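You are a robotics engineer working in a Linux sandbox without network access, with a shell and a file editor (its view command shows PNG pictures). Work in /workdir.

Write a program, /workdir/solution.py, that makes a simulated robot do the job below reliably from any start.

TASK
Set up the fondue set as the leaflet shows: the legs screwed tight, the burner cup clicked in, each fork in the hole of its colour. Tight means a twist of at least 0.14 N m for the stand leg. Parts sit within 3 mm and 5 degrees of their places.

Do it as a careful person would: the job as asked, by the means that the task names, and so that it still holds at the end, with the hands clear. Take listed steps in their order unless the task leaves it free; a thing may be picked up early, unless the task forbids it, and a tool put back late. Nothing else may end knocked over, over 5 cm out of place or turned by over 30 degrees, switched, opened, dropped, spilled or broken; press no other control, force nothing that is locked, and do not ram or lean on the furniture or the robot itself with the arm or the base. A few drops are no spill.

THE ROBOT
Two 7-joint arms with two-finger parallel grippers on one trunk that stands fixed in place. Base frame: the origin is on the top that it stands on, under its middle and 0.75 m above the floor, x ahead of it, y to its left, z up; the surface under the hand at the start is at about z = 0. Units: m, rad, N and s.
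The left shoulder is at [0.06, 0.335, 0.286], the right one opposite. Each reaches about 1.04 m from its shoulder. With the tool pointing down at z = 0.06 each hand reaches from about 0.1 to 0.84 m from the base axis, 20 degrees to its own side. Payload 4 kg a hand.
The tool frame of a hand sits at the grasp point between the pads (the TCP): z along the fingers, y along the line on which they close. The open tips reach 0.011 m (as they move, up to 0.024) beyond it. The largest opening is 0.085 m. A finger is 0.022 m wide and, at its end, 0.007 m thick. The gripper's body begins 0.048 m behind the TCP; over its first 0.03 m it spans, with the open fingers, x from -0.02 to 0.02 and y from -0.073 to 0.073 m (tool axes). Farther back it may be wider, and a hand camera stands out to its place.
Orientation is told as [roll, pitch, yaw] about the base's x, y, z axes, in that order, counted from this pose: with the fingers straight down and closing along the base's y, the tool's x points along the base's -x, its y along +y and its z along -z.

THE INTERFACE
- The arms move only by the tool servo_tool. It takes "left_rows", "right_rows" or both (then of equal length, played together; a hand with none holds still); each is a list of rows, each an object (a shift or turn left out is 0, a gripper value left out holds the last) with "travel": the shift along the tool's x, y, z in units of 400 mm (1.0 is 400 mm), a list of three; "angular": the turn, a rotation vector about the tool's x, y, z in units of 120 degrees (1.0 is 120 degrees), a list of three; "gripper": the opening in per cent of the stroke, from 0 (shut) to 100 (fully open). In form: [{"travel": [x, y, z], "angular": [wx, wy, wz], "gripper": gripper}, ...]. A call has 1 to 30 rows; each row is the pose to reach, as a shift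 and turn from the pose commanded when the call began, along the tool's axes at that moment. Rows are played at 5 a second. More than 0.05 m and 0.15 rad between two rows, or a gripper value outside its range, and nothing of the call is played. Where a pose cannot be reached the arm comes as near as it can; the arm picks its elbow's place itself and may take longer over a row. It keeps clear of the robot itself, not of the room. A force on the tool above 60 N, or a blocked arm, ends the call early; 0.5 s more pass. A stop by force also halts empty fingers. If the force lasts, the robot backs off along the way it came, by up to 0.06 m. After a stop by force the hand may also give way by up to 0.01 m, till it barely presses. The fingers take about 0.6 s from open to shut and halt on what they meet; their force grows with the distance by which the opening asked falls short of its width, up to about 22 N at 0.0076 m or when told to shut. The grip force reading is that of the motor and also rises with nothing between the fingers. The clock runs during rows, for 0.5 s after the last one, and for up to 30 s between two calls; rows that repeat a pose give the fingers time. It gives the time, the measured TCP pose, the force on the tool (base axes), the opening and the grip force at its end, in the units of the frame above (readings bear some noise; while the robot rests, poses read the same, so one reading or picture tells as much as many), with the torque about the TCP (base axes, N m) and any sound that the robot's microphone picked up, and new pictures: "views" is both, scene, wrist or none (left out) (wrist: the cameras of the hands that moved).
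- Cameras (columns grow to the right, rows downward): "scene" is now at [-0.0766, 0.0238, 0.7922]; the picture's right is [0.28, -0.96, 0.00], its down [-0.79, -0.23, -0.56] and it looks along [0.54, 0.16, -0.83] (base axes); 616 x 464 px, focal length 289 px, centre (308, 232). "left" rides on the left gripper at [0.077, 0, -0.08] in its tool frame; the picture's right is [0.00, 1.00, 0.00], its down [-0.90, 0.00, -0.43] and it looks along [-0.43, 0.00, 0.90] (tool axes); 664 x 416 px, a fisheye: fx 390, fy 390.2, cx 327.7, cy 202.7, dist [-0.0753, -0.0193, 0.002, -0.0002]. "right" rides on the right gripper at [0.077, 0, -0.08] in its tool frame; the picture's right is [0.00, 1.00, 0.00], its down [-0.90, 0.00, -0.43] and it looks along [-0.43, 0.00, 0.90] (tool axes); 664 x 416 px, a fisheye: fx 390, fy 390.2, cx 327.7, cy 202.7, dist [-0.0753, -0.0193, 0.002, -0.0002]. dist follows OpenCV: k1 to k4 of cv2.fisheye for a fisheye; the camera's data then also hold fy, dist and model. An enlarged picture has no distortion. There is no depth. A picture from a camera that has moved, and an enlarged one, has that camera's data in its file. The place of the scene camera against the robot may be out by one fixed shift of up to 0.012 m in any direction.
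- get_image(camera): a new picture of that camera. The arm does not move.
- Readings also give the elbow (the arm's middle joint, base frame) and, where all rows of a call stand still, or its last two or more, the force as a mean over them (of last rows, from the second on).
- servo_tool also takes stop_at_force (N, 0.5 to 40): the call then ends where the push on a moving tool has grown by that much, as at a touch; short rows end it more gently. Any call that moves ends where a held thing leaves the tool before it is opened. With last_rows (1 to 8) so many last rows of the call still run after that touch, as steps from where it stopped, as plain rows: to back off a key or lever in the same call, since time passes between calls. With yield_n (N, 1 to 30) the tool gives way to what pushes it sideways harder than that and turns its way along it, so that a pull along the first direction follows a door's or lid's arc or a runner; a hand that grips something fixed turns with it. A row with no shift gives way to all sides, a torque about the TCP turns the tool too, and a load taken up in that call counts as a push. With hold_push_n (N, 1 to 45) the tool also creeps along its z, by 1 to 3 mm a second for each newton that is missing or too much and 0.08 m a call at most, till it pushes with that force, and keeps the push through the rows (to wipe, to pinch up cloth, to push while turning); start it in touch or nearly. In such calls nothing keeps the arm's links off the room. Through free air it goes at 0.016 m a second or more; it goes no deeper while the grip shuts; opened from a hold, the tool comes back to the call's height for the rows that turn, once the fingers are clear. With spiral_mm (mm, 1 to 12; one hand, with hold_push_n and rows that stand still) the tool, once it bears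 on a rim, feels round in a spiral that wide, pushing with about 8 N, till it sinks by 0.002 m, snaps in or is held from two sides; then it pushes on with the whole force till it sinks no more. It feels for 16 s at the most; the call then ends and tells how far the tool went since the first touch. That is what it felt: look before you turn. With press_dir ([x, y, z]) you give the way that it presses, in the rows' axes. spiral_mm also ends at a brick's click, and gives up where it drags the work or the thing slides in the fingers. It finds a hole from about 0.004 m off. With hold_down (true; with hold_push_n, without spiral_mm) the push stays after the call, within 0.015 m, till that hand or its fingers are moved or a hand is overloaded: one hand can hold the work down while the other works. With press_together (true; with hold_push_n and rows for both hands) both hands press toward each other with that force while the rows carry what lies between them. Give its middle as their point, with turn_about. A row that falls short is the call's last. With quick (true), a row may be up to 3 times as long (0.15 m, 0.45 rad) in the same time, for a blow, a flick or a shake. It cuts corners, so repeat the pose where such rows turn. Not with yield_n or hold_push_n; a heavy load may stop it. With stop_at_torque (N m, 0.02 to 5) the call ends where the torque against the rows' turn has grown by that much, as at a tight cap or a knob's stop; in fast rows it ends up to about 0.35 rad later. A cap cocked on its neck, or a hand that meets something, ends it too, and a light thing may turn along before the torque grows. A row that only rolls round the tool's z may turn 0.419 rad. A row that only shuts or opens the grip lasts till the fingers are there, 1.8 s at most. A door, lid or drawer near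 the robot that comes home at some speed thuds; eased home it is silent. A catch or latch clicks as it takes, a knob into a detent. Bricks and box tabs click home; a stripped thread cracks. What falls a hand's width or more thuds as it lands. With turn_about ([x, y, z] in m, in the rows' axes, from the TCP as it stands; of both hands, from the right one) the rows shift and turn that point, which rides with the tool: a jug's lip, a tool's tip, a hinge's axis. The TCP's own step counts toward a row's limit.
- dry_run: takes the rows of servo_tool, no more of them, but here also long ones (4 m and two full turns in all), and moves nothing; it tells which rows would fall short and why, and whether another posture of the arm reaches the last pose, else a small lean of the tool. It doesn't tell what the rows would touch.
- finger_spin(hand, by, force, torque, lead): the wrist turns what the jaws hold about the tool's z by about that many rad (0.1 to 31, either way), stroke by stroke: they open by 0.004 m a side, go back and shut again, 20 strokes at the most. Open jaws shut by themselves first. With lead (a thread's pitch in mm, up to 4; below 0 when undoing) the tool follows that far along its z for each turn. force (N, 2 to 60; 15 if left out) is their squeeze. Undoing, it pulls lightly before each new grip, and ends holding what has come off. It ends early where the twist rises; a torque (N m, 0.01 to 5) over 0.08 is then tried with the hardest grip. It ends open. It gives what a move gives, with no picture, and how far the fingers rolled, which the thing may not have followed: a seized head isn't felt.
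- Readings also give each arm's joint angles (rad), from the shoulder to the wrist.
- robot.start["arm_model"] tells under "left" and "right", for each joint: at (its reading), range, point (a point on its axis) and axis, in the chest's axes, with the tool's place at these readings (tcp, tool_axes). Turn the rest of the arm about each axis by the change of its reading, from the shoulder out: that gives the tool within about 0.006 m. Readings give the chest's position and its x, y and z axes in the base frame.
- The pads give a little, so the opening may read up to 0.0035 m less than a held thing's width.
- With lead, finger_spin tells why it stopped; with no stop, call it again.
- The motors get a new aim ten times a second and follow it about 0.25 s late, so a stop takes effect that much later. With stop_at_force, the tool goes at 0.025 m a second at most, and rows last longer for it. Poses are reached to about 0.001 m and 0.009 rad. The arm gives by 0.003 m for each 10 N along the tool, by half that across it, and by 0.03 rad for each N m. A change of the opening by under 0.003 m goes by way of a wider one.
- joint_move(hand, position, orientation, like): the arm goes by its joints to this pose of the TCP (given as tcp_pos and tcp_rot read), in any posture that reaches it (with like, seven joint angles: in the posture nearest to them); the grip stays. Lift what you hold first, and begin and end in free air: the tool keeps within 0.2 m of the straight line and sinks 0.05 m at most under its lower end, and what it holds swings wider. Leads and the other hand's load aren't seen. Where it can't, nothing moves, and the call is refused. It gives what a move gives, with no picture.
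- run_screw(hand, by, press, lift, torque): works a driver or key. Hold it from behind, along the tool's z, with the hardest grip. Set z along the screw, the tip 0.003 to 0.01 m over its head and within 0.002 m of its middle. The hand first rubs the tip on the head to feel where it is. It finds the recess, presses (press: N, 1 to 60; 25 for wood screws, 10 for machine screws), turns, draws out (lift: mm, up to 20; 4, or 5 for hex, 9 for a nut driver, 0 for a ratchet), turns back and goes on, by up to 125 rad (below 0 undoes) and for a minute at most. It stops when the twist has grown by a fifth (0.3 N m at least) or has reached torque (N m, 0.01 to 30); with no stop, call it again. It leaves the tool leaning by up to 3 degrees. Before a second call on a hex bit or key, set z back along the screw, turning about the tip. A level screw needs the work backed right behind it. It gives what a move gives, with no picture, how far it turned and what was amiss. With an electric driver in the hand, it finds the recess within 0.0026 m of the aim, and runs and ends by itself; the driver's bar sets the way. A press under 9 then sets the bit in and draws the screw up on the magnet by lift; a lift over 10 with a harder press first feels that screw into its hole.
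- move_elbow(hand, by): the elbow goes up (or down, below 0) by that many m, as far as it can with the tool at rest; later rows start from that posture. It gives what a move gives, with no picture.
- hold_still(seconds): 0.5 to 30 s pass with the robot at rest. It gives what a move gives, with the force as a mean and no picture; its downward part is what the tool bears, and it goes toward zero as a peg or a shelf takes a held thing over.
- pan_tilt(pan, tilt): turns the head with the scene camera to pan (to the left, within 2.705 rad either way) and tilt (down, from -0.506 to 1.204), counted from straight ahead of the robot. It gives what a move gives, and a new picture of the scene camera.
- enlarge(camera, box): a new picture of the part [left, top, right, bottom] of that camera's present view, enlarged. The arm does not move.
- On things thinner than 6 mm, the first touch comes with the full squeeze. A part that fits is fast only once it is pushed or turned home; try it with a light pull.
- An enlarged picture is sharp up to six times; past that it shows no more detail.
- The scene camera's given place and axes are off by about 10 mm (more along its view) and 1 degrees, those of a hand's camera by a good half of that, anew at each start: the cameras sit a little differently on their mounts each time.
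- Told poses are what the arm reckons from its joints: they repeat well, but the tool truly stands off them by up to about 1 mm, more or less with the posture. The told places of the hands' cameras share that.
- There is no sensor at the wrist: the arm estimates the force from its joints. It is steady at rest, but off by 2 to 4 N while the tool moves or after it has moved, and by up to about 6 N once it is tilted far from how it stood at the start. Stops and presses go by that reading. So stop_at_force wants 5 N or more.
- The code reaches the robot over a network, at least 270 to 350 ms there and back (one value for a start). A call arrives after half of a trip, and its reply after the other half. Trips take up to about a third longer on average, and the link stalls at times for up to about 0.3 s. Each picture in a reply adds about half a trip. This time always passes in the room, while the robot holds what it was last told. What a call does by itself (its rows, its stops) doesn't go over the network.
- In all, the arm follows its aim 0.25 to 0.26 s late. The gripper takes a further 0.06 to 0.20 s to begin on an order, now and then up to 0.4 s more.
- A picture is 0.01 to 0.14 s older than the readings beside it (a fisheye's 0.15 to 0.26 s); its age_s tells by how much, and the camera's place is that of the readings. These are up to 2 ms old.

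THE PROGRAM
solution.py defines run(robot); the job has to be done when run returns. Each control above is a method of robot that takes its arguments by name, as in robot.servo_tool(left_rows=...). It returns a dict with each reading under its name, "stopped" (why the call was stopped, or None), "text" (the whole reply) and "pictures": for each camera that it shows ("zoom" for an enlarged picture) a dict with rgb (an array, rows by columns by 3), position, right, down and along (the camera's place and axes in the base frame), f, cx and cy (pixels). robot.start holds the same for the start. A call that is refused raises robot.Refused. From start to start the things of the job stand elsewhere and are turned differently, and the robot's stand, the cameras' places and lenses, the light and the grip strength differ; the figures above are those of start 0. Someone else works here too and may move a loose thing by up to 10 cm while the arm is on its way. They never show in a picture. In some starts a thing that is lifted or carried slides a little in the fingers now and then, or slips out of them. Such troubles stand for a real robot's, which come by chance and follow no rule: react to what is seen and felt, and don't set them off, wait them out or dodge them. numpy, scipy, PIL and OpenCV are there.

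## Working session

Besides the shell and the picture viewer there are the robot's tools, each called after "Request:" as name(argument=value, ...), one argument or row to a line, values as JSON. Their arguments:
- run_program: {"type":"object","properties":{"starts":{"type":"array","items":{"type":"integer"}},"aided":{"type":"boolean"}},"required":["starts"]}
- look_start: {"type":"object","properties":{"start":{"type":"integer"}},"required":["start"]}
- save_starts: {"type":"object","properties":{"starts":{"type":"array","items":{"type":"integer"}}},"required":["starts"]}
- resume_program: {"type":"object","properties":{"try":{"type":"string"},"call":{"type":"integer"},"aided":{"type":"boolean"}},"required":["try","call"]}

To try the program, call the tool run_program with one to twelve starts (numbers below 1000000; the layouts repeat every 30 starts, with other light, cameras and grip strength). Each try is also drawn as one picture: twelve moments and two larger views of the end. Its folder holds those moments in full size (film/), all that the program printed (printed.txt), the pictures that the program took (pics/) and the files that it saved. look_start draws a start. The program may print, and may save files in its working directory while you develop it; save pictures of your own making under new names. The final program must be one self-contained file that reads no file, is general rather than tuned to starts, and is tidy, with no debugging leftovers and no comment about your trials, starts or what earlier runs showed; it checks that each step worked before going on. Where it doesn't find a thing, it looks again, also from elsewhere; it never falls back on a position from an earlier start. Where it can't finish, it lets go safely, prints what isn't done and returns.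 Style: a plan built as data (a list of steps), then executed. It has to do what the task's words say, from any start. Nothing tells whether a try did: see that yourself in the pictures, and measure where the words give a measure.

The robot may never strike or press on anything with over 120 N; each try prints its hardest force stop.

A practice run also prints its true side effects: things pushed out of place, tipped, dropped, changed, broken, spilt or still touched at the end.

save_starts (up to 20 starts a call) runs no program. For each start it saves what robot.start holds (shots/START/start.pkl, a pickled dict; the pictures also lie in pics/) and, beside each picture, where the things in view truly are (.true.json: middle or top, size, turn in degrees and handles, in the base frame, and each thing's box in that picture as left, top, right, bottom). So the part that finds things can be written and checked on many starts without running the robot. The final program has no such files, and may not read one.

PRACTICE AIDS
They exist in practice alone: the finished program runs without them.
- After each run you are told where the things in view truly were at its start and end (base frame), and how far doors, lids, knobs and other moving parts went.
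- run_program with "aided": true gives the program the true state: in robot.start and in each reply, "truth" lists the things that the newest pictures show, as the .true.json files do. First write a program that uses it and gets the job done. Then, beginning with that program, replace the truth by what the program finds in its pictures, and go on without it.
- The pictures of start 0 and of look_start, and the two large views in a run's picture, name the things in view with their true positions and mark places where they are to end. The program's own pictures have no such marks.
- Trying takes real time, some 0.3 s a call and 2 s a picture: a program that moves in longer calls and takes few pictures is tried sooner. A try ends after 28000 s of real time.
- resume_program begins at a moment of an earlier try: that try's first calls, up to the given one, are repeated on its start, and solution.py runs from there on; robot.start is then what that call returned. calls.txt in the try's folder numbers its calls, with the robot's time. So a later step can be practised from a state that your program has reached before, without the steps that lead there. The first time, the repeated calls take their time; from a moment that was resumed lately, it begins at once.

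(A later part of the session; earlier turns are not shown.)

```bash
cd /workdir && ls dev runs && wc -l dev/*.py
```

```text
dev:
c1.py
cam3.pkl
e1.py
e2.py
e3.py
e4.py
e5.py
kin0.py
lib0.py
lib1.py
m1.py
m2.py
m3.py
q006.pkl
sheet.py
vis0.py

runs:
002_start1
004_start0
005_start3
006_start3
007_start3
008_start3
009_start3
010_start3
   20 dev/c1.py
   35 dev/e1.py
   53 dev/e2.py
   30 dev/e3.py
   15 dev/e4.py
   35 dev/e5.py
   43 dev/kin0.py
   56 dev/lib0.py
   26 dev/lib1.py
   10 dev/m1.py
   25 dev/m2.py
   50 dev/m3.py
   17 dev/sheet.py
   77 dev/vis0.py
  492 total
```

```bash
cd /workdir && cat dev/lib0.py dev/kin0.py dev/lib1.py dev/vis0.py
```

```text
import numpy as np, pickle, math
from scipy.spatial.transform import Rotation as Rot
R0=np.diag([-1.0,1.0,-1.0])
def rpy2R(rpy): return Rot.from_euler('xyz',rpy).as_matrix()@R0
def R2rpy(R): return Rot.from_matrix(R@R0.T).as_euler('xyz')
def Rz(a): return Rot.from_rotvec([0,0,a]).as_matrix()
def Ry(a): return Rot.from_rotvec([0,a,0]).as_matrix()
def Rx(a): return Rot.from_rotvec([a,0,0]).as_matrix()
class Bot:
    def __init__(s,robot):
        s.robot=robot; s.r=robot.start; s.log=[]; s.calls=[]
    def call(s,name,**k):
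        r=getattr(s.robot,name)(**k)
        slim=lambda d:{a:v for a,v in d.items() if a not in('pictures','arm_model','truth')}
        s.calls.append((name,k,slim(s.r),slim(r)))
        if 'left_tcp_pos' in r: s.r=r
        for l in r['text'].split('\n'):
            if 'leant' in l: print(l)
        return r
    def pose(s,h): return np.array(s.r[h+'_tcp_pos']),rpy2R(s.r[h+'_tcp_rot'])
    def move(s,h,p,R=None,grip=None,step=0.04,astep=0.13,**k):
        p0,Ra=s.pose(h)
        R=Ra if R is None else R
        d=Ra.T@(np.array(p)-p0); w=Rot.from_matrix(Ra.T@R).as_rotvec()
        n=max(1,math.ceil(np.linalg.norm(d)/step),math.ceil(np.linalg.norm(w)/astep))
        m=min(n,30)
        rows=[dict(travel=list(map(float,d*i/n/0.4)),angular=list(map(float,w*i/n/np.radians(120)))) for i in range(1,m+1)]
        if grip is not None:
            for r in rows: r['gripper']=float(grip)
        r=s.call('servo_tool',**{h+'_rows':rows},views='none',**k)
        if m<n and not r['stopped']: return s.move(h,p,R,grip,step,astep,**k)
        return r
    def grip(s,h,g):
        return s.call('servo_tool',**{h+'_rows':[dict(gripper=float(g))]},views='none')
    def show(s,h,tag=''):
        r=s.r
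        print(tag,r['clock'],h,r[h+'_tcp_pos'],r[h+'_tcp_rot'],'F',r[h+'_wrist_force'],'T',r[h+'_ft_torque'],'op',r[h+'_opening'],r[h+'_grasp_force'],'q',r[h+'_joint angles'],'el',r[h+'_elbow'])
    def keep(s,tag,r,cam):
        s.log.append(dict(tag=tag,pic=r['pictures'][cam],read={k:v for k,v in s.r.items() if k not in('pictures','arm_model')},own={k:v for k,v in r.items() if k!='pictures'}))
    def snap(s,cam,tag):
        r=s.call('get_image',camera=cam); s.keep(tag,r,cam); return r['pictures'][cam]
    def zoom(s,cam,pic,P,half,tag):
        u=project(pic,np.array([P]))[0]; d=np.linalg.norm(np.array(P)-pic['position'])
        H,W=pic['rgb'].shape[:2]
        hh=min(max(half/d*pic['f'],H/12),H/2); hw=hh*W/H
        cx=np.clip(u[0],hw,W-hw); cy=np.clip(u[1],hh,H-hh)
        r=s.call('enlarge',camera=cam,box=[int(round(v)) for v in (cx-hw,cy-hh,cx+hw,cy+hh)]); s.keep(tag,r,'zoom'); return r['pictures']['zoom']
    def save(s):
        pickle.dump(s.log,open('log.pkl','wb')); pickle.dump(s.calls,open('calls.pkl','wb'))
def project(c,P):
    X=(P-c['position'])@np.array([c['right'],c['down'],c['along']]).T
    if c.get('model')=='fisheye':
        r=np.hypot(X[:,0],X[:,1]); t=np.arctan2(r,X[:,2]); k=c['dist']; t2=t*t
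        td=t*(1+t2*(k[0]+t2*(k[1]+t2*(k[2]+t2*k[3]))))/np.maximum(r,1e-12)
        return np.c_[c['f']*td*X[:,0]+c['cx'],c['fy']*td*X[:,1]+c['cy']]
    return np.c_[c['f']*X[:,0]/X[:,2]+c['cx'],c.get('fy',c['f'])*X[:,1]/X[:,2]+c['cy']]
def rot_about(axis, ang):
    ang=np.asarray(ang,float); a=np.asarray(axis,float); a=a/np.linalg.norm(a)
    K=np.array([[0,-a[2],a[1]],[a[2],0,-a[0]],[-a[1],a[0],0]])
    return np.eye(3)+np.sin(ang)[...,None,None]*K+(1-np.cos(ang))[...,None,None]*(K@K)
class Arm:
    def __init__(s,m,chest):
        s.lim=np.array(m['range']); s.pt=np.array(m['point'])+chest; s.ax=np.array(m['axis'])
        s.ax/=np.linalg.norm(s.ax,axis=1)[:,None]
        s.p=np.array(m['tcp'])+chest; s.R=np.array(m['tool_axes']).T
        P,A,p,R=s.fk(-np.array([m['at']]))
        s.pt,s.ax,s.p,s.R=P[0],A[0],p[0],R[0]
        s.sg=np.sign(s.ax.sum(1))
        s.L1=s.pt[3,2]-s.pt[1,2]; s.L2=s.pt[5,2]-s.pt[3,2]; s.L3=s.p[2]-s.pt[5,2]
    def fk(s,q):
        n=len(q); R=np.tile(np.eye(3),(n,1,1)); t=np.zeros((n,3)); P=[];A=[]
        for j in range(7):
            pj=R@s.pt[j]+t; P.append(pj); A.append(R@s.ax[j])
            R=R@rot_about(s.ax[j],q[:,j]); t=pj-R@s.pt[j]
        return np.stack(P,1),np.stack(A,1),R@s.p+t,R@s.R
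    def step(s,q,p,R,damp=1e-5):
        P,A,pp,RR=s.fk(q)
        e=np.c_[p-pp,0.3*Rot.from_matrix(R@RR.transpose(0,2,1)).as_rotvec()]
        J=np.concatenate([np.cross(A,pp[:,None]-P),0.3*A],2).transpose(0,2,1)
        dq=(J.transpose(0,2,1)@np.linalg.solve(J@J.transpose(0,2,1)+damp*np.eye(6),e[...,None]))[...,0]
        return q+dq,np.linalg.norm(e,axis=1)
    def ik(s,p,R,swivels):
        S=np.array([s.pt[0,0],s.pt[0,1],s.pt[1,2]]); W=p-s.L3*R[:,2]; d=np.linalg.norm(W-S); u=(W-S)/d
        c4=(d*d-s.L1**2-s.L2**2)/(2*s.L1*s.L2)
        if abs(c4)>1: return np.zeros((0,7))
        a=(d*d+s.L1**2-s.L2**2)/(2*d); h=np.sqrt(s.L1**2-a*a)
        up=np.array([0,0,1.])-u[2]*u; up/=np.linalg.norm(up); side=np.cross(u,up)
        out=[]
        for w in swivels:
            E=S+a*u+h*(np.cos(w)*up+np.sin(w)*side); e=(E-S)/s.L1; f=(W-E)/s.L2
            for k in (1,-1):
                q1=np.arctan2(k*e[1],k*e[0]); q2=k*np.arccos(e[2]); M=Rz(q1)@Ry(q2); g=M.T@f
                q3=np.arctan2(g[1],g[0]); q4=np.arccos(c4); M=M@Rz(q3)@Ry(q4); N=M.T@R@s.R.T
                for m in (1,-1):
                    out.append([q1,q2,q3,q4,np.arctan2(m*N[1,2],m*N[0,2]),m*np.arccos(np.clip(N[2,2],-1,1)),np.arctan2(m*N[2,1],-m*N[2,0])])
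        q=np.array(out)*s.sg
        for i in range(4): q,e=s.step(q,p,R)
        q=(q+np.pi)%(2*np.pi)-np.pi
        return q[(e<1e-3)&np.all((q>s.lim[:,0]+0.02)&(q<s.lim[:,1]-0.02),1)]
class Bot2(Bot):
    def __init__(s,robot):
        Bot.__init__(s,robot)
        np.set_printoptions(precision=4,suppress=True,linewidth=200)
        m=robot.start.get('arm_model') or MODEL
        s.arms={h:Arm(m[h],np.array([0,0,0.2858])) for h in ('left','right')}
    def jm(b,h,p,R,sw=(0,-0.3,0.3)):
        q0=np.array(b.r[h+'_joint angles'])
        Q=b.arms[h].ik(np.array(p),R,np.array(sw))
        Q=Q[Q[:,5]>0] if len(Q) else Q
        if len(Q)==0: print('noik',h,p); return False
        q=Q[np.argmin(np.abs(Q-q0).sum(1))]
        try: r=b.call('joint_move',hand=h,position=list(map(float,p)),orientation=list(map(float,R2rpy(R))),like=list(map(float,q)))
        except b.robot.Refused as e: print('REFUSED',h,p,e,q0,q); return False
        return True
    def say(b,r,h,tag=''):
        keep=[l for l in r['text'].split('\n') if not l.startswith(('left_','right_','chest','head','clock')) and 'joints allow' not in l]
        q=b.r
        print(tag,q['clock'],q[h+'_tcp_pos'],q[h+'_tcp_rot'],'F',q[h+'_wrist_force'],'T',q[h+'_ft_torque'],'op',q[h+'_opening'],q[h+'_grasp_force'],'q7',q[h+'_joint angles'][6],'el',q[h+'_elbow'],'|'.join(k[:90] for k in keep))
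    def truth(b,h,*names):
        r=b.call('get_image',camera=h); b.keep('t',r,h)
        print('   truth',[(t['name'],t['centre'],t['yaw'],t['tilt'],t['foot_top_z']) for t in r.get('truth',[]) if any(n in t['name'] for n in names) and (t['centre'][0]>0.3 or t['foot_top_z'][0]>0.003)])
        return r
    def rows(b,h,rows,**k):
        return b.call('servo_tool',**{h+'_rows':rows},views='none',**k)
MODEL={'left': {'at': [0.55187, 0.75957, -0.21293, 0.83811, 0.14521, 1.55526, 2.43369], 'range': [[-3.05433, 3.05433], [-2.19911, 2.19911], [-3.05433, 3.05433], [0.03491, 2.53073], [-3.05433, 3.05433], [-2.04204, 2.04204], [-3.05433, 3.05433]], 'point': [[0.06, 0.33, -0.1283], [0.0628, 0.3346, 0.0], [0.1895, 0.264, 0.1526], [0.3088, 0.1833, 0.3061], [0.4628, 0.0427, 0.3038], [0.543, -0.0265, 0.3022], [0.5428, -0.0267, 0.1347]], 'axis': [[0.0, 0.0, -1.0], [0.5243, 0.8515, 0.0], [0.5864, -0.3611, 0.7251], [0.643, 0.752, -0.1455], [0.7585, -0.6515, -0.0153], [0.6516, 0.7586, -0.0008], [-0.0004, -0.0007, -1.0]], 'slides': [False, False, False, False, False, False, False], 'tcp': [0.5428, -0.0268, -0.0073], 'tool_axes': [[-1.0, 0.0018, 0.0004], [0.0018, 1.0, -0.0008], [-0.0004, -0.0007, -1.0]]}, 'right': {'at': [-0.17645, 0.08517, 0.43284, 1.61932, -0.03438, 1.44653, -2.53143], 'range': [[-3.05433, 3.05433], [-2.19911, 2.19911], [-3.05433, 3.05433], [0.03491, 2.53073], [-3.05433, 3.05433], [-2.04204, 2.04204], [-3.05433, 3.05433]], 'point': [[0.06, -0.33, -0.1283], [0.0591, -0.3353, 0.0], [0.0756, -0.3447, 0.2097], [0.0968, -0.3426, 0.419], [0.2697, -0.4563, 0.3927], [0.3558, -0.5165, 0.3794], [0.3555, -0.5165, 0.2119]], 'axis': [[0.0, 0.0, 1.0], [0.1756, 0.9845, 0.0], [-0.0838, 0.0149, -0.9964], [0.5708, 0.8203, -0.0357], [-0.8118, 0.5704, 0.1255], [0.5747, 0.8184, -0.0017], [0.0022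, 0.0005, 1.0]], 'slides': [False, False, False, False, False, False, False], 'tcp': [0.3552, -0.5166, 0.0699], 'tool_axes': [[-1.0, 0.0021, 0.0022], [0.0021, 1.0, -0.0005], [-0.0022, -0.0005, -1.0]]}}
import numpy as np, cv2, pickle
from scipy.spatial.transform import Rotation as Rot
from scipy.optimize import least_squares
class View:
    def __init__(s,pic):
        s.pic=pic; s.rgb=pic['rgb']; s.R0=np.array([pic['right'],pic['down'],pic['along']]).T
        u,_,vt=np.linalg.svd(s.R0); s.R0=u@vt
        s.p0=np.array(pic['position']); s.set(np.zeros(6))
        s.img=cv2.GaussianBlur(np.sqrt(s.rgb.astype(np.float32)+8)*16,(0,0),0.8)
    def set(s,fix):
        s.R=s.R0@Rot.from_rotvec(fix[3:]).as_matrix(); s.p=s.p0+s.R0@fix[:3]
    def project(s,P):
        c=s.pic; X=(np.atleast_2d(P)-s.p)@s.R
        if c.get('model')=='fisheye':
            r=np.hypot(X[:,0],X[:,1]); t=np.arctan2(r,X[:,2]); k=c['dist']; t2=t*t
            td=t*(1+t2*(k[0]+t2*(k[1]+t2*(k[2]+t2*k[3]))))/np.maximum(r,1e-12)
            return np.c_[c['f']*td*X[:,0]+c['cx'],c['fy']*td*X[:,1]+c['cy']]+OFF
        return np.c_[c['f']*X[:,0]/X[:,2]+c['cx'],c['f']*X[:,1]/X[:,2]+c['cy']]+OFF
    def back(s,uv,z):
        c=s.pic; d=s.R@np.array([(uv[0]-c['cx'])/c['f'],(uv[1]-c['cy'])/c['f'],1]); return s.p+d*(z-s.p[2])/d[2]
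    def edges(s,P,T,reach):
        u=s.project(P); t=s.project(P+1e-4*T)-u; t/=np.linalg.norm(t,axis=1)[:,None]+1e-12; n=np.c_[-t[:,1],t[:,0]]
        k=np.arange(-reach-1.5,reach+1.51,0.5)
        prof=0
        for a in (-1.5,0,1.5):
            g=(u[:,None]+a*t[:,None]+k[None,:,None]*n[:,None]).astype(np.float32)
            prof=prof+cv2.remap(s.img,g[...,0],g[...,1],cv2.INTER_LINEAR,borderMode=cv2.BORDER_REPLICATE)/3
        g=np.linalg.norm(prof[:,2:]-prof[:,:-2],axis=2); k=k[1:-1]
        peak=(g[:,1:-1]>=g[:,:-2])&(g[:,1:-1]>g[:,2:])
        w=g[:,1:-1]*peak*np.exp(-0.5*(k[1:-1]/(0.6*reach))**2); i=w.argmax(1)+1; j=np.arange(len(u))
        a,b,c=g[j,i-1],g[j,i],g[j,i+1]; d=k[i]+0.25*(a-c)/np.minimum(a-2*b+c,-1e-6)
        H,W=s.rgb.shape[:2]
        ok=(w.max(1)>2.0)&(u[:,0]>3)&(u[:,0]<W-4)&(u[:,1]>3)&(u[:,1]<H-4)
        return u+d[:,None]*n,n,ok
OFF=-0.5
def circle(c,r,n=40,a0=0,a1=2*np.pi):
    a=a0+(a1-a0)*(np.arange(n)+0.5)/n; e=np.c_[np.cos(a),np.sin(a),0*a]
    return np.array(c)+r*e,np.c_[-e[:,1],e[:,0],0*a]
def arc(c,r,eye,side,n=20,w=1.2):
    a=np.arctan2(eye[1]-c[1],eye[0]-c[0])+(0 if side>0 else np.pi); return circle(c,r,n,a-w,a+w)
def line(a,b,n=15):
    a=np.array(a,float);b=np.array(b,float);k=(np.arange(n)+0.5)/n
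    return a+k[:,None]*(b-a),np.tile((b-a)/np.linalg.norm(b-a),(n,1))
def sides(a,b,r,eye,n=10,r2=None):
    a=np.array(a,float);b=np.array(b,float); ax=(b-a)/np.linalg.norm(b-a); v=eye-a; v=v-ax*(v@ax); d=np.linalg.norm(v); v/=d; w=np.cross(ax,v)
    c=min(r/d,1); out=[]
    for sg in (1,-1):
        e=c*v+sg*np.sqrt(1-c*c)*w; out.append(line(a+r*e,b+(r if r2 is None else r2)*e,n))
    return cat(out)
def cat(l): return np.vstack([x[0] for x in l]),np.vstack([x[1] for x in l])
def Rz(a): return Rot.from_rotvec([0,0,a]).as_matrix()
def fit(views,model,par,free,reaches,prior={},verbose=True):
    """views: list of (View,camname,index); model(par,eye,i)->P,T"""
    par=dict(par)
    def setp(x):
        q=dict(par); q.update(zip(free,x)); return q
    def pts(q,v,cam,i):
        v.set(np.array([q.get(cam+k,0)+q.get(f'v{i}{k}',0) for k in ('x','y','z','a','b','c')])); return model(q,v.p,i)
    x=np.array([par.get(k,0) for k in free],float); x0=x.copy()
    for reach in reaches:
        q=setp(x); obs=[v.edges(*pts(q,v,cam,i),reach) for v,cam,i in views]
        def res(x):
            q=setp(x); out=[]
            for (v,cam,i),(e,n,ok) in zip(views,obs):
                P,T=pts(q,v,cam,i); out.append(((v.project(P)-e)*n).sum(1)[ok])
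            out.append(np.array([(x[j]-x0[j])/prior[k]*0.3 for j,k in enumerate(free) if k in prior]))
            return np.concatenate(out)
        r=least_squares(res,x,loss='cauchy',f_scale=max(0.5,reach/5),x_scale=1e-3,max_nfev=15); x=r.x
    q=setp(x)
    if verbose: print('n',len(r.fun),'med|r| %.2f'%np.median(np.abs(r.fun)),{k:round(float(q[k]*1000),2) for k in free})
    ims=[]
    for v,cam,i in views:
        im=v.rgb.copy(); u=v.project(pts(q,v,cam,i)[0])
        for a in u:
            if np.abs(a).max()<1e4: cv2.circle(im,(int(round(a[0]*8)),int(round(a[1]*8))),8,(0,255,0),-1,cv2.LINE_AA,3)
        ims.append(im)
    return q,ims
```

```bash
cd /workdir && cat dev/e5.py dev/m3.py dev/sheet.py dev/c1.py; ls shots/3 shots/3/pics; cat shots/3/pics/000_scene.true.json | head -c 5000
```

```text
B=np.array([0.3943,-0.1604,0])
def screw(b,h,n=6,a=4.1):
    for i in range(n):
        m=int(np.ceil(a/0.41))
        row=lambda k,**g:dict(angular=[0,0,a*k/m/2.0944],travel=[0,0,0.001*a*k/m/6.283/0.4],**g)
        b.say(b.rows(h,[dict(gripper=0)]+[row(k) for k in range(1,m+1)]+[row(m)]*3),h,' fwd')
        if i<n-1: b.rows(h,[dict(gripper=30)]+[dict(angular=[0,0,-a*k/m/2.0944]) for k in range(1,m+1)])
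    b.grip(h,40)
def carry(b,h,src,zg,Ys,dst,z1,Yd,opening,zs=0.2):
    b.grip(h,opening)
    b.jm(h,np.array(src)+[0,0,zs],Ys)
    b.move(h,np.array(src)+[0,0,zg+0.02],Ys,step=0.025); b.move(h,np.array(src)+[0,0,zg],Ys,step=0.01)
    b.say(b.grip(h,0),h,'grip')
    b.move(h,np.array(src)+[0,0,zs],Ys,step=0.02)
    b.jm(h,np.array(dst)+[0,0,zs],Yd)
    b.move(h,np.array(dst)+[0,0,z1+0.003],Yd,step=0.02); b.say(b.move(h,np.array(dst)+[0,0,z1],Yd),h,'hover')
def down(b,h,dz,f=6):
    p,R=b.pose(h); b.say(b.move(h,p-[0,0,dz],R,step=0.002,stop_at_force=f),h,'down')
def up(b,h,z=0.22):
    p,R=b.pose(h); b.move(h,[p[0],p[1],z],R,step=0.025)
def run(robot):
    b=Bot2(robot); h='right'
    up(b,h)
    Y=Rz(4.5)@R0
    stud=B+[0.075,0,0]
    carry(b,h,[0.172,-0.127,0],0.062,Rz(2.5)@R0,stud,0.10,Y,50)
    down(b,h,0.025); screw(b,h,7); b.truth(h,'leg','base'); up(b,h)
    b.jm(h,[0.36,-0.5,0.28],Rz(0.8)@R0)
    h='left'; stud=B+[-0.0375,-0.06495,0]
    carry(b,h,[0.204,-0.231,0],0.062,Rz(-1.2)@R0,stud+[0.0015,0,0],0.10,Rz(-1.0)@R0,50)
    down(b,h,0.025); b.truth(h,'leg','base')
    b.say(b.rows(h,[{}]*5,hold_push_n=8,spiral_mm=3),h,'spiral')
    screw(b,h,7); b.truth(h,'leg','base'); up(b,h)
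    b.jm(h,[0.4,0.2,0.28],Rz(-0.8)@R0)
    b.save()
from vis0 import *
from sheet import sheet
L=pickle.load(open('../runs/006_start3/log.pkl','rb')); L5=pickle.load(open('../runs/005_start3/log.pkl','rb'))
def board(q,eye,i):
    R=Rz(q['yaw']); c=np.array([q['x'],q['y'],0]); e=R.T@(eye-c); l=[]
    for k in range(6): l.append(circle([(k-2.5)*.031,-.155,q['hz']],q['dr'],24)); l.append(circle([(k-2.5)*.031,-.155,q['hz']],q['hr'],12))
    l.append(arc([0,0,q['rz']],q['ro2'],e,-1,24)); l.append(arc([0,0,q['rz']],q['ri2'],e,1,24))
    l.append(arc([0,0,q['bz']],q['ro'],e,1,24,0.9)); l.append(arc([0,0,q['bz']],q['ri'],e,-1,24,0.9))
    for k in range(3):
        s=.075*np.array([np.cos(k*2.0944),np.sin(k*2.0944),0])
        l.append(arc(s+[0,0,q['sz']],q['st'],e,-1,6,1.0)); l.append(arc(s+[0,0,q['bz']],q['sr'],e,1,6,1.0))
        l.append(sides(s+[0,0,q['bz']+.001],s+[0,0,q['sz']-.002],q['sr'],e,4))
    P,T=cat(l); return P@R.T+c,T@R.T
q=pickle.load(open('q006.pkl','rb')); q.update(rz=.023,ro2=.034,ri2=.0285,ri=.0285,bz=.018,sz=.03,hr=.0057,yaw=0)
R=[(View(L[i]['pic']),'R',i) for i in (1,3,5,7,9,11)]; Lf=[(View(L[i]['pic']),'L',i) for i in (23,25,27,29)]
cam=lambda c:[c+k for k in 'xyzabc']
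pr={k:0.01 for k in cam('R')+cam('L')}
q,ims=fit(R+Lf,board,q,['x','y','dr','hr','rz','ro','ri','ro2','ri2','bz','sz','st','sr']+cam('R')+cam('L'),[4,3,2],pr)
C={k:q[k] for k in cam('R')+cam('L')}; pickle.dump(C,open('cam3.pkl','wb'))
out=[ims[5]]
def axi(spec):
    def m(q,eye,i):
        l=[];c=np.array([q['x'],q['y'],0]); g=lambda v:q[v] if isinstance(v,str) else v
        for r,z,side in spec:
            if side=='s': l.append(sides(c+[0,0,g(z[0])],c+[0,0,g(z[1])],g(r),eye))
            else: l.append(circle(c+[0,0,g(z)],g(r),40) if side==0 else arc(c+[0,0,g(z)],g(r),eye,side,20))
        return cat(l)
    return m
def go(name,views,m,par,fixed=(),show=-1):
    print(name)
    p=dict(C); p.update(par)
    p,_=fit(views,m,p,['x','y']+(['yaw'] if 'yaw' in par else []),[12,8,5],verbose=False)
    p,ims=fit(views,m,p,[k for k in par if k not in fixed],[6,4,3,2],{k:.003 for k in par if k!='yaw'})
    out.append(ims[show])
V=lambda LL,c,*ii:[(View(LL[i]['pic']),c,i) for i in ii]
go('leg',V(L,'L',31,33,35),axi([('rf',0,1),('rf2','zf',0),('rs',(.022,.07),'s'),('rs','zs',0),('rp',(.081,.087),'s'),('rt','zt',0)]),dict(x=.204,y=-.231,rf=.013,rf2=.0125,zf=.016,rs=.009,zs=.079,rp=.004,rt=.0025,zt=.093),show=1)
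go('cup',V(L5,'R',13,15),axi([('ro',0,1),('ro','z',-1),('ri','z2',0),('ro',(.004,.02),'s')]),dict(x=.283,y=-.427,ro=.028,z=.023,ri=.0235,z2=.024))
go('tin',V(L,'L',37),axi([('r',0,1),('rg',.038,0),('rt',.038,0),('r',(.006,.028),'s'),('r','l0',1),('r','l1',1)]),dict(x=.19,y=-.364,r=.0225,rg=.0155,rt=.021,l0=.004,l1=.03))
go('damper',V(L5,'R',17,19),axi([('r',0,1),('rd','zd',0),('rc','z',1),('ri','z',0),('r','z1',1)]),dict(x=.43,y=-.709,r=.026,rd=.0245,zd=.010,rc=.0115,ri=.009,z=.018,z1=.007))
go('pot',V(L5,'L',1,3),axi([('ro','z',0),('ri','z',0),('rb','zb',1)]),dict(x=.4515,y=.049,ro=.058,ri=.054,z=.061,rb=.053,zb=.008))
go('crock',V(L5,'L',9,11),axi([('rf','zf',1),('ro','z',0),('ri','z',0),('rb','zb',-1)]),dict(x=.208,y=.238,rf=.059,zf=.049,ro=.054,ri=.050,z=.058,rb=.038,zb=.005))
go('lid',V(L,'R',17,19,21),axi([('r','z',0),('rk','zk',-1),('rk','zk0',1)]),dict(x=.12,y=-.528,r=.054,z=.008,rk=.012,zk=.036,zk0=.024))
def ring(q,eye,i):
    c=np.array([q['x'],q['y'],0]); l=[arc(c+[0,0,q['z']],q['ro'],eye,-1,30),arc(c+[0,0,q['z']],q['ri'],eye,1,30),arc(c,q['ro'],eye,1,20,.8),arc(c,q['ri'],eye,-1,20,.8)]
    for k in range(3):
        a=q['yaw']+k*2.0944; s=c+q['R']*np.array([np.cos(a),np.sin(a),0])
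        l+=[arc(s+[0,0,q['ze']],q['re'],eye,-1,12),arc(s+[0,0,q['ze']],q['rh'],eye,1,8),arc(s,q['re'],eye,1,12),arc(s,q['rh'],eye,-1,8,.8)]
    return cat(l)
go('ring',V(L5,'L',5,7),ring,dict(x=.283,y=.053,yaw=0.07,z=.016,ro=.047,ri=.04,R=.075,re=.0105,rh=.0045,ze=.006))
sheet([cv2.resize(i,(600,600),interpolation=cv2.INTER_AREA) for i in out],'../v/a.png',3)
import pickle,sys,cv2,numpy as np
def sheet(ims,out,cols=3,labels=None):
    H=max(i.shape[0] for i in ims); W=max(i.shape[1] for i in ims)
    rows=(len(ims)+cols-1)//cols
    S=np.zeros((rows*H,cols*W,3),np.uint8)
    for k,i in enumerate(ims):
        i=np.ascontiguousarray(i[:,:,::-1])
        if labels: cv2.putText(i,str(labels[k]),(4,16),0,0.55,(0,255,255),2)
        S[k//cols*H:k//cols*H+i.shape[0],k%cols*W:k%cols*W+i.shape[1]]=i
    cv2.imwrite(out,S)
if __name__=='__main__':
    L=pickle.load(open(sys.argv[1],'rb'))
    if len(sys.argv)==2:
        print([(i,e['tag']) for i,e in enumerate(L)])
    else:
        idx=[int(a) for a in sys.argv[3].split(',')]
        sheet([L[i]['pic']['rgb'] for i in idx],sys.argv[2],int(sys.argv[4]) if len(sys.argv)>4 else 2,[f"{i} {L[i]['tag']}" for i in idx])
exec(open('lib0.py').read()+open('kin0.py').read()+open('lib1.py').read())
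np.set_printoptions(precision=3,suppress=True,linewidth=200)
C=pickle.load(open('../runs/010_start3/calls.pkl','rb'))
for n,k,a,r in C[-2:]:
    print(n,r['clock'],r['left_tcp_pos'],r['left_tcp_rot'],r['left_opening'],r['left_joint angles'],r['left_elbow'],[l for l in r['text'].split('\n') if not l.startswith(('left_','right_','chest','head','clock'))])
arms={h:Arm(MODEL[h],np.array([0,0,0.2858])) for h in ('left','right')}
for n,k,a,r in C:
    if n!='servo_tool': continue
    h='left' if 'left_rows' in k else 'right'; A=arms[h]
    q=np.array([a[h+'_joint angles']]); _,_,p0,Ra=A.fk(q); p0=p0[0];Ra=Ra[0]; q0=q[0].copy()
    if r['stopped'] or 'out of reach' in r['text']: continue
    last=np.zeros(6)
    for row in k[h+'_rows']:
        cur=np.r_[np.array(row.get('travel',[0,0,0]))*.4,np.array(row.get('angular',[0,0,0]))*2.0944]
        for f in np.linspace(0,1,6)[1:]:
            x=last+f*(cur-last)
            for _ in range(2): q,e=A.step(q,p0+Ra@x[:3],Ra@Rot.from_rotvec(x[3:]).as_matrix())
        last=cur
    q1=np.array(r[h+'_joint angles'])
    if np.abs(q1-q0).max()>0.15: print(h,len(k[h+'_rows']),'dq',q1-q0,'pred',q[0]-q0,'elbow err',A.fk(q)[0][0,3]-r[h+'_elbow'])
shots/3:
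pics
start.pkl

shots/3/pics:
000_left.json
000_left.png
000_left.true.json
000_right.json
000_right.png
000_right.true.json
000_scene.json
000_scene.png
000_scene.true.json
{"time_s": 0.0, "things": [{"name": "red fondue fork", "centre": [0.448, -0.504, 0.022], "size": [0.013, 0.013, 0.177], "yaw": -89.0, "tilt": 90, "foot_top_z": [0.016, 0.028], "box": [358, 148, 383, 182]}, {"name": "yellow fondue fork", "centre": [0.446, -0.408, 0.022], "size": [0.013, 0.013, 0.177], "yaw": -89.0, "tilt": 90, "foot_top_z": [0.016, 0.028], "box": [336, 156, 360, 190]}, {"name": "green fondue fork", "centre": [0.449, -0.568, 0.022], "size": [0.013, 0.013, 0.177], "yaw": -89.0, "tilt": 90, "foot_top_z": [0.016, 0.028], "box": [372, 144, 398, 177]}, {"name": "blue fondue fork", "centre": [0.447, -0.472, 0.022], "size": [0.013, 0.013, 0.177], "yaw": -89.0, "tilt": 90, "foot_top_z": [0.016, 0.028], "box": [351, 151, 375, 184]}, {"name": "white fondue fork", "centre": [0.447, -0.44, 0.022], "size": [0.013, 0.013, 0.177], "yaw": -89.0, "tilt": 90, "foot_top_z": [0.016, 0.028], "box": [344, 153, 368, 187]}, {"name": "purple fondue fork", "centre": [0.448, -0.536, 0.022], "size": [0.013, 0.013, 0.177], "yaw": -89.0, "tilt": 90, "foot_top_z": [0.016, 0.028], "box": [365, 146, 391, 180]}, {"name": "fuel tin", "centre": [0.19, -0.364, 0.019], "size": [0.045, 0.045, 0.038], "yaw": -53.0, "tilt": 0, "foot_top_z": [0.0, 0.038], "box": [364, 225, 380, 242]}, {"name": "burner damper", "centre": [0.43, -0.709, 0.009], "size": [0.052, 0.052, 0.018], "yaw": -1.0, "tilt": 0, "foot_top_z": [0.0, 0.018], "box": [410, 151, 423, 162]}, {"name": "pot ring", "centre": [0.287, 0.062, 0.008], "size": [0.151, 0.134, 0.016], "yaw": -85.0, "tilt": 0, "foot_top_z": [0.0, 0.016], "box": [222, 239, 269, 285]}, {"name":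 "fondue pot", "centre": [0.456, 0.081, 0.031], "size": [0.18, 0.116, 0.061], "yaw": 82.0, "tilt": 0, "foot_top_z": [0.0, 0.061], "box": [188, 191, 245, 227]}, {"name": "dip crock", "centre": [0.208, 0.238, 0.029], "size": [0.118, 0.118, 0.058], "yaw": 23.0, "tilt": 0, "foot_top_z": [0.0, 0.058], "box": [160, 277, 204, 320]}, {"name": "fondue lid", "centre": [0.12, -0.528, 0.019], "size": [0.108, 0.108, 0.037], "yaw": 34.0, "tilt": 0, "foot_top_z": [0.0, 0.037]}, {"name": "stand leg", "centre": [0.137, 0.001, 0.047], "size": [0.026, 0.026, 0.093], "yaw": 54.0, "tilt": 0, "foot_top_z": [0.0, 0.093], "box": [267, 282, 278, 297]}, {"name": "stand leg", "centre": [0.172, -0.127, 0.047], "size": [0.026, 0.026, 0.093], "yaw": 77.0, "tilt": 0, "foot_top_z": [0.0, 0.093], "box": [304, 255, 312, 270]}, {"name": "stand leg", "centre": [0.204, -0.231, 0.047], "size": [0.026, 0.026, 0.093], "yaw": -90.0, "tilt": 0, "foot_top_z": [0.0, 0.093], "box": [329, 233, 338, 250]}, {"name": "burner cup", "centre": [0.283, -0.427, 0.012], "size": [0.056, 0.056, 0.024], "yaw": 39.0, "tilt": 0, "foot_top_z": [0.0, 0.024], "box": [365, 198, 383, 215]}]}
```

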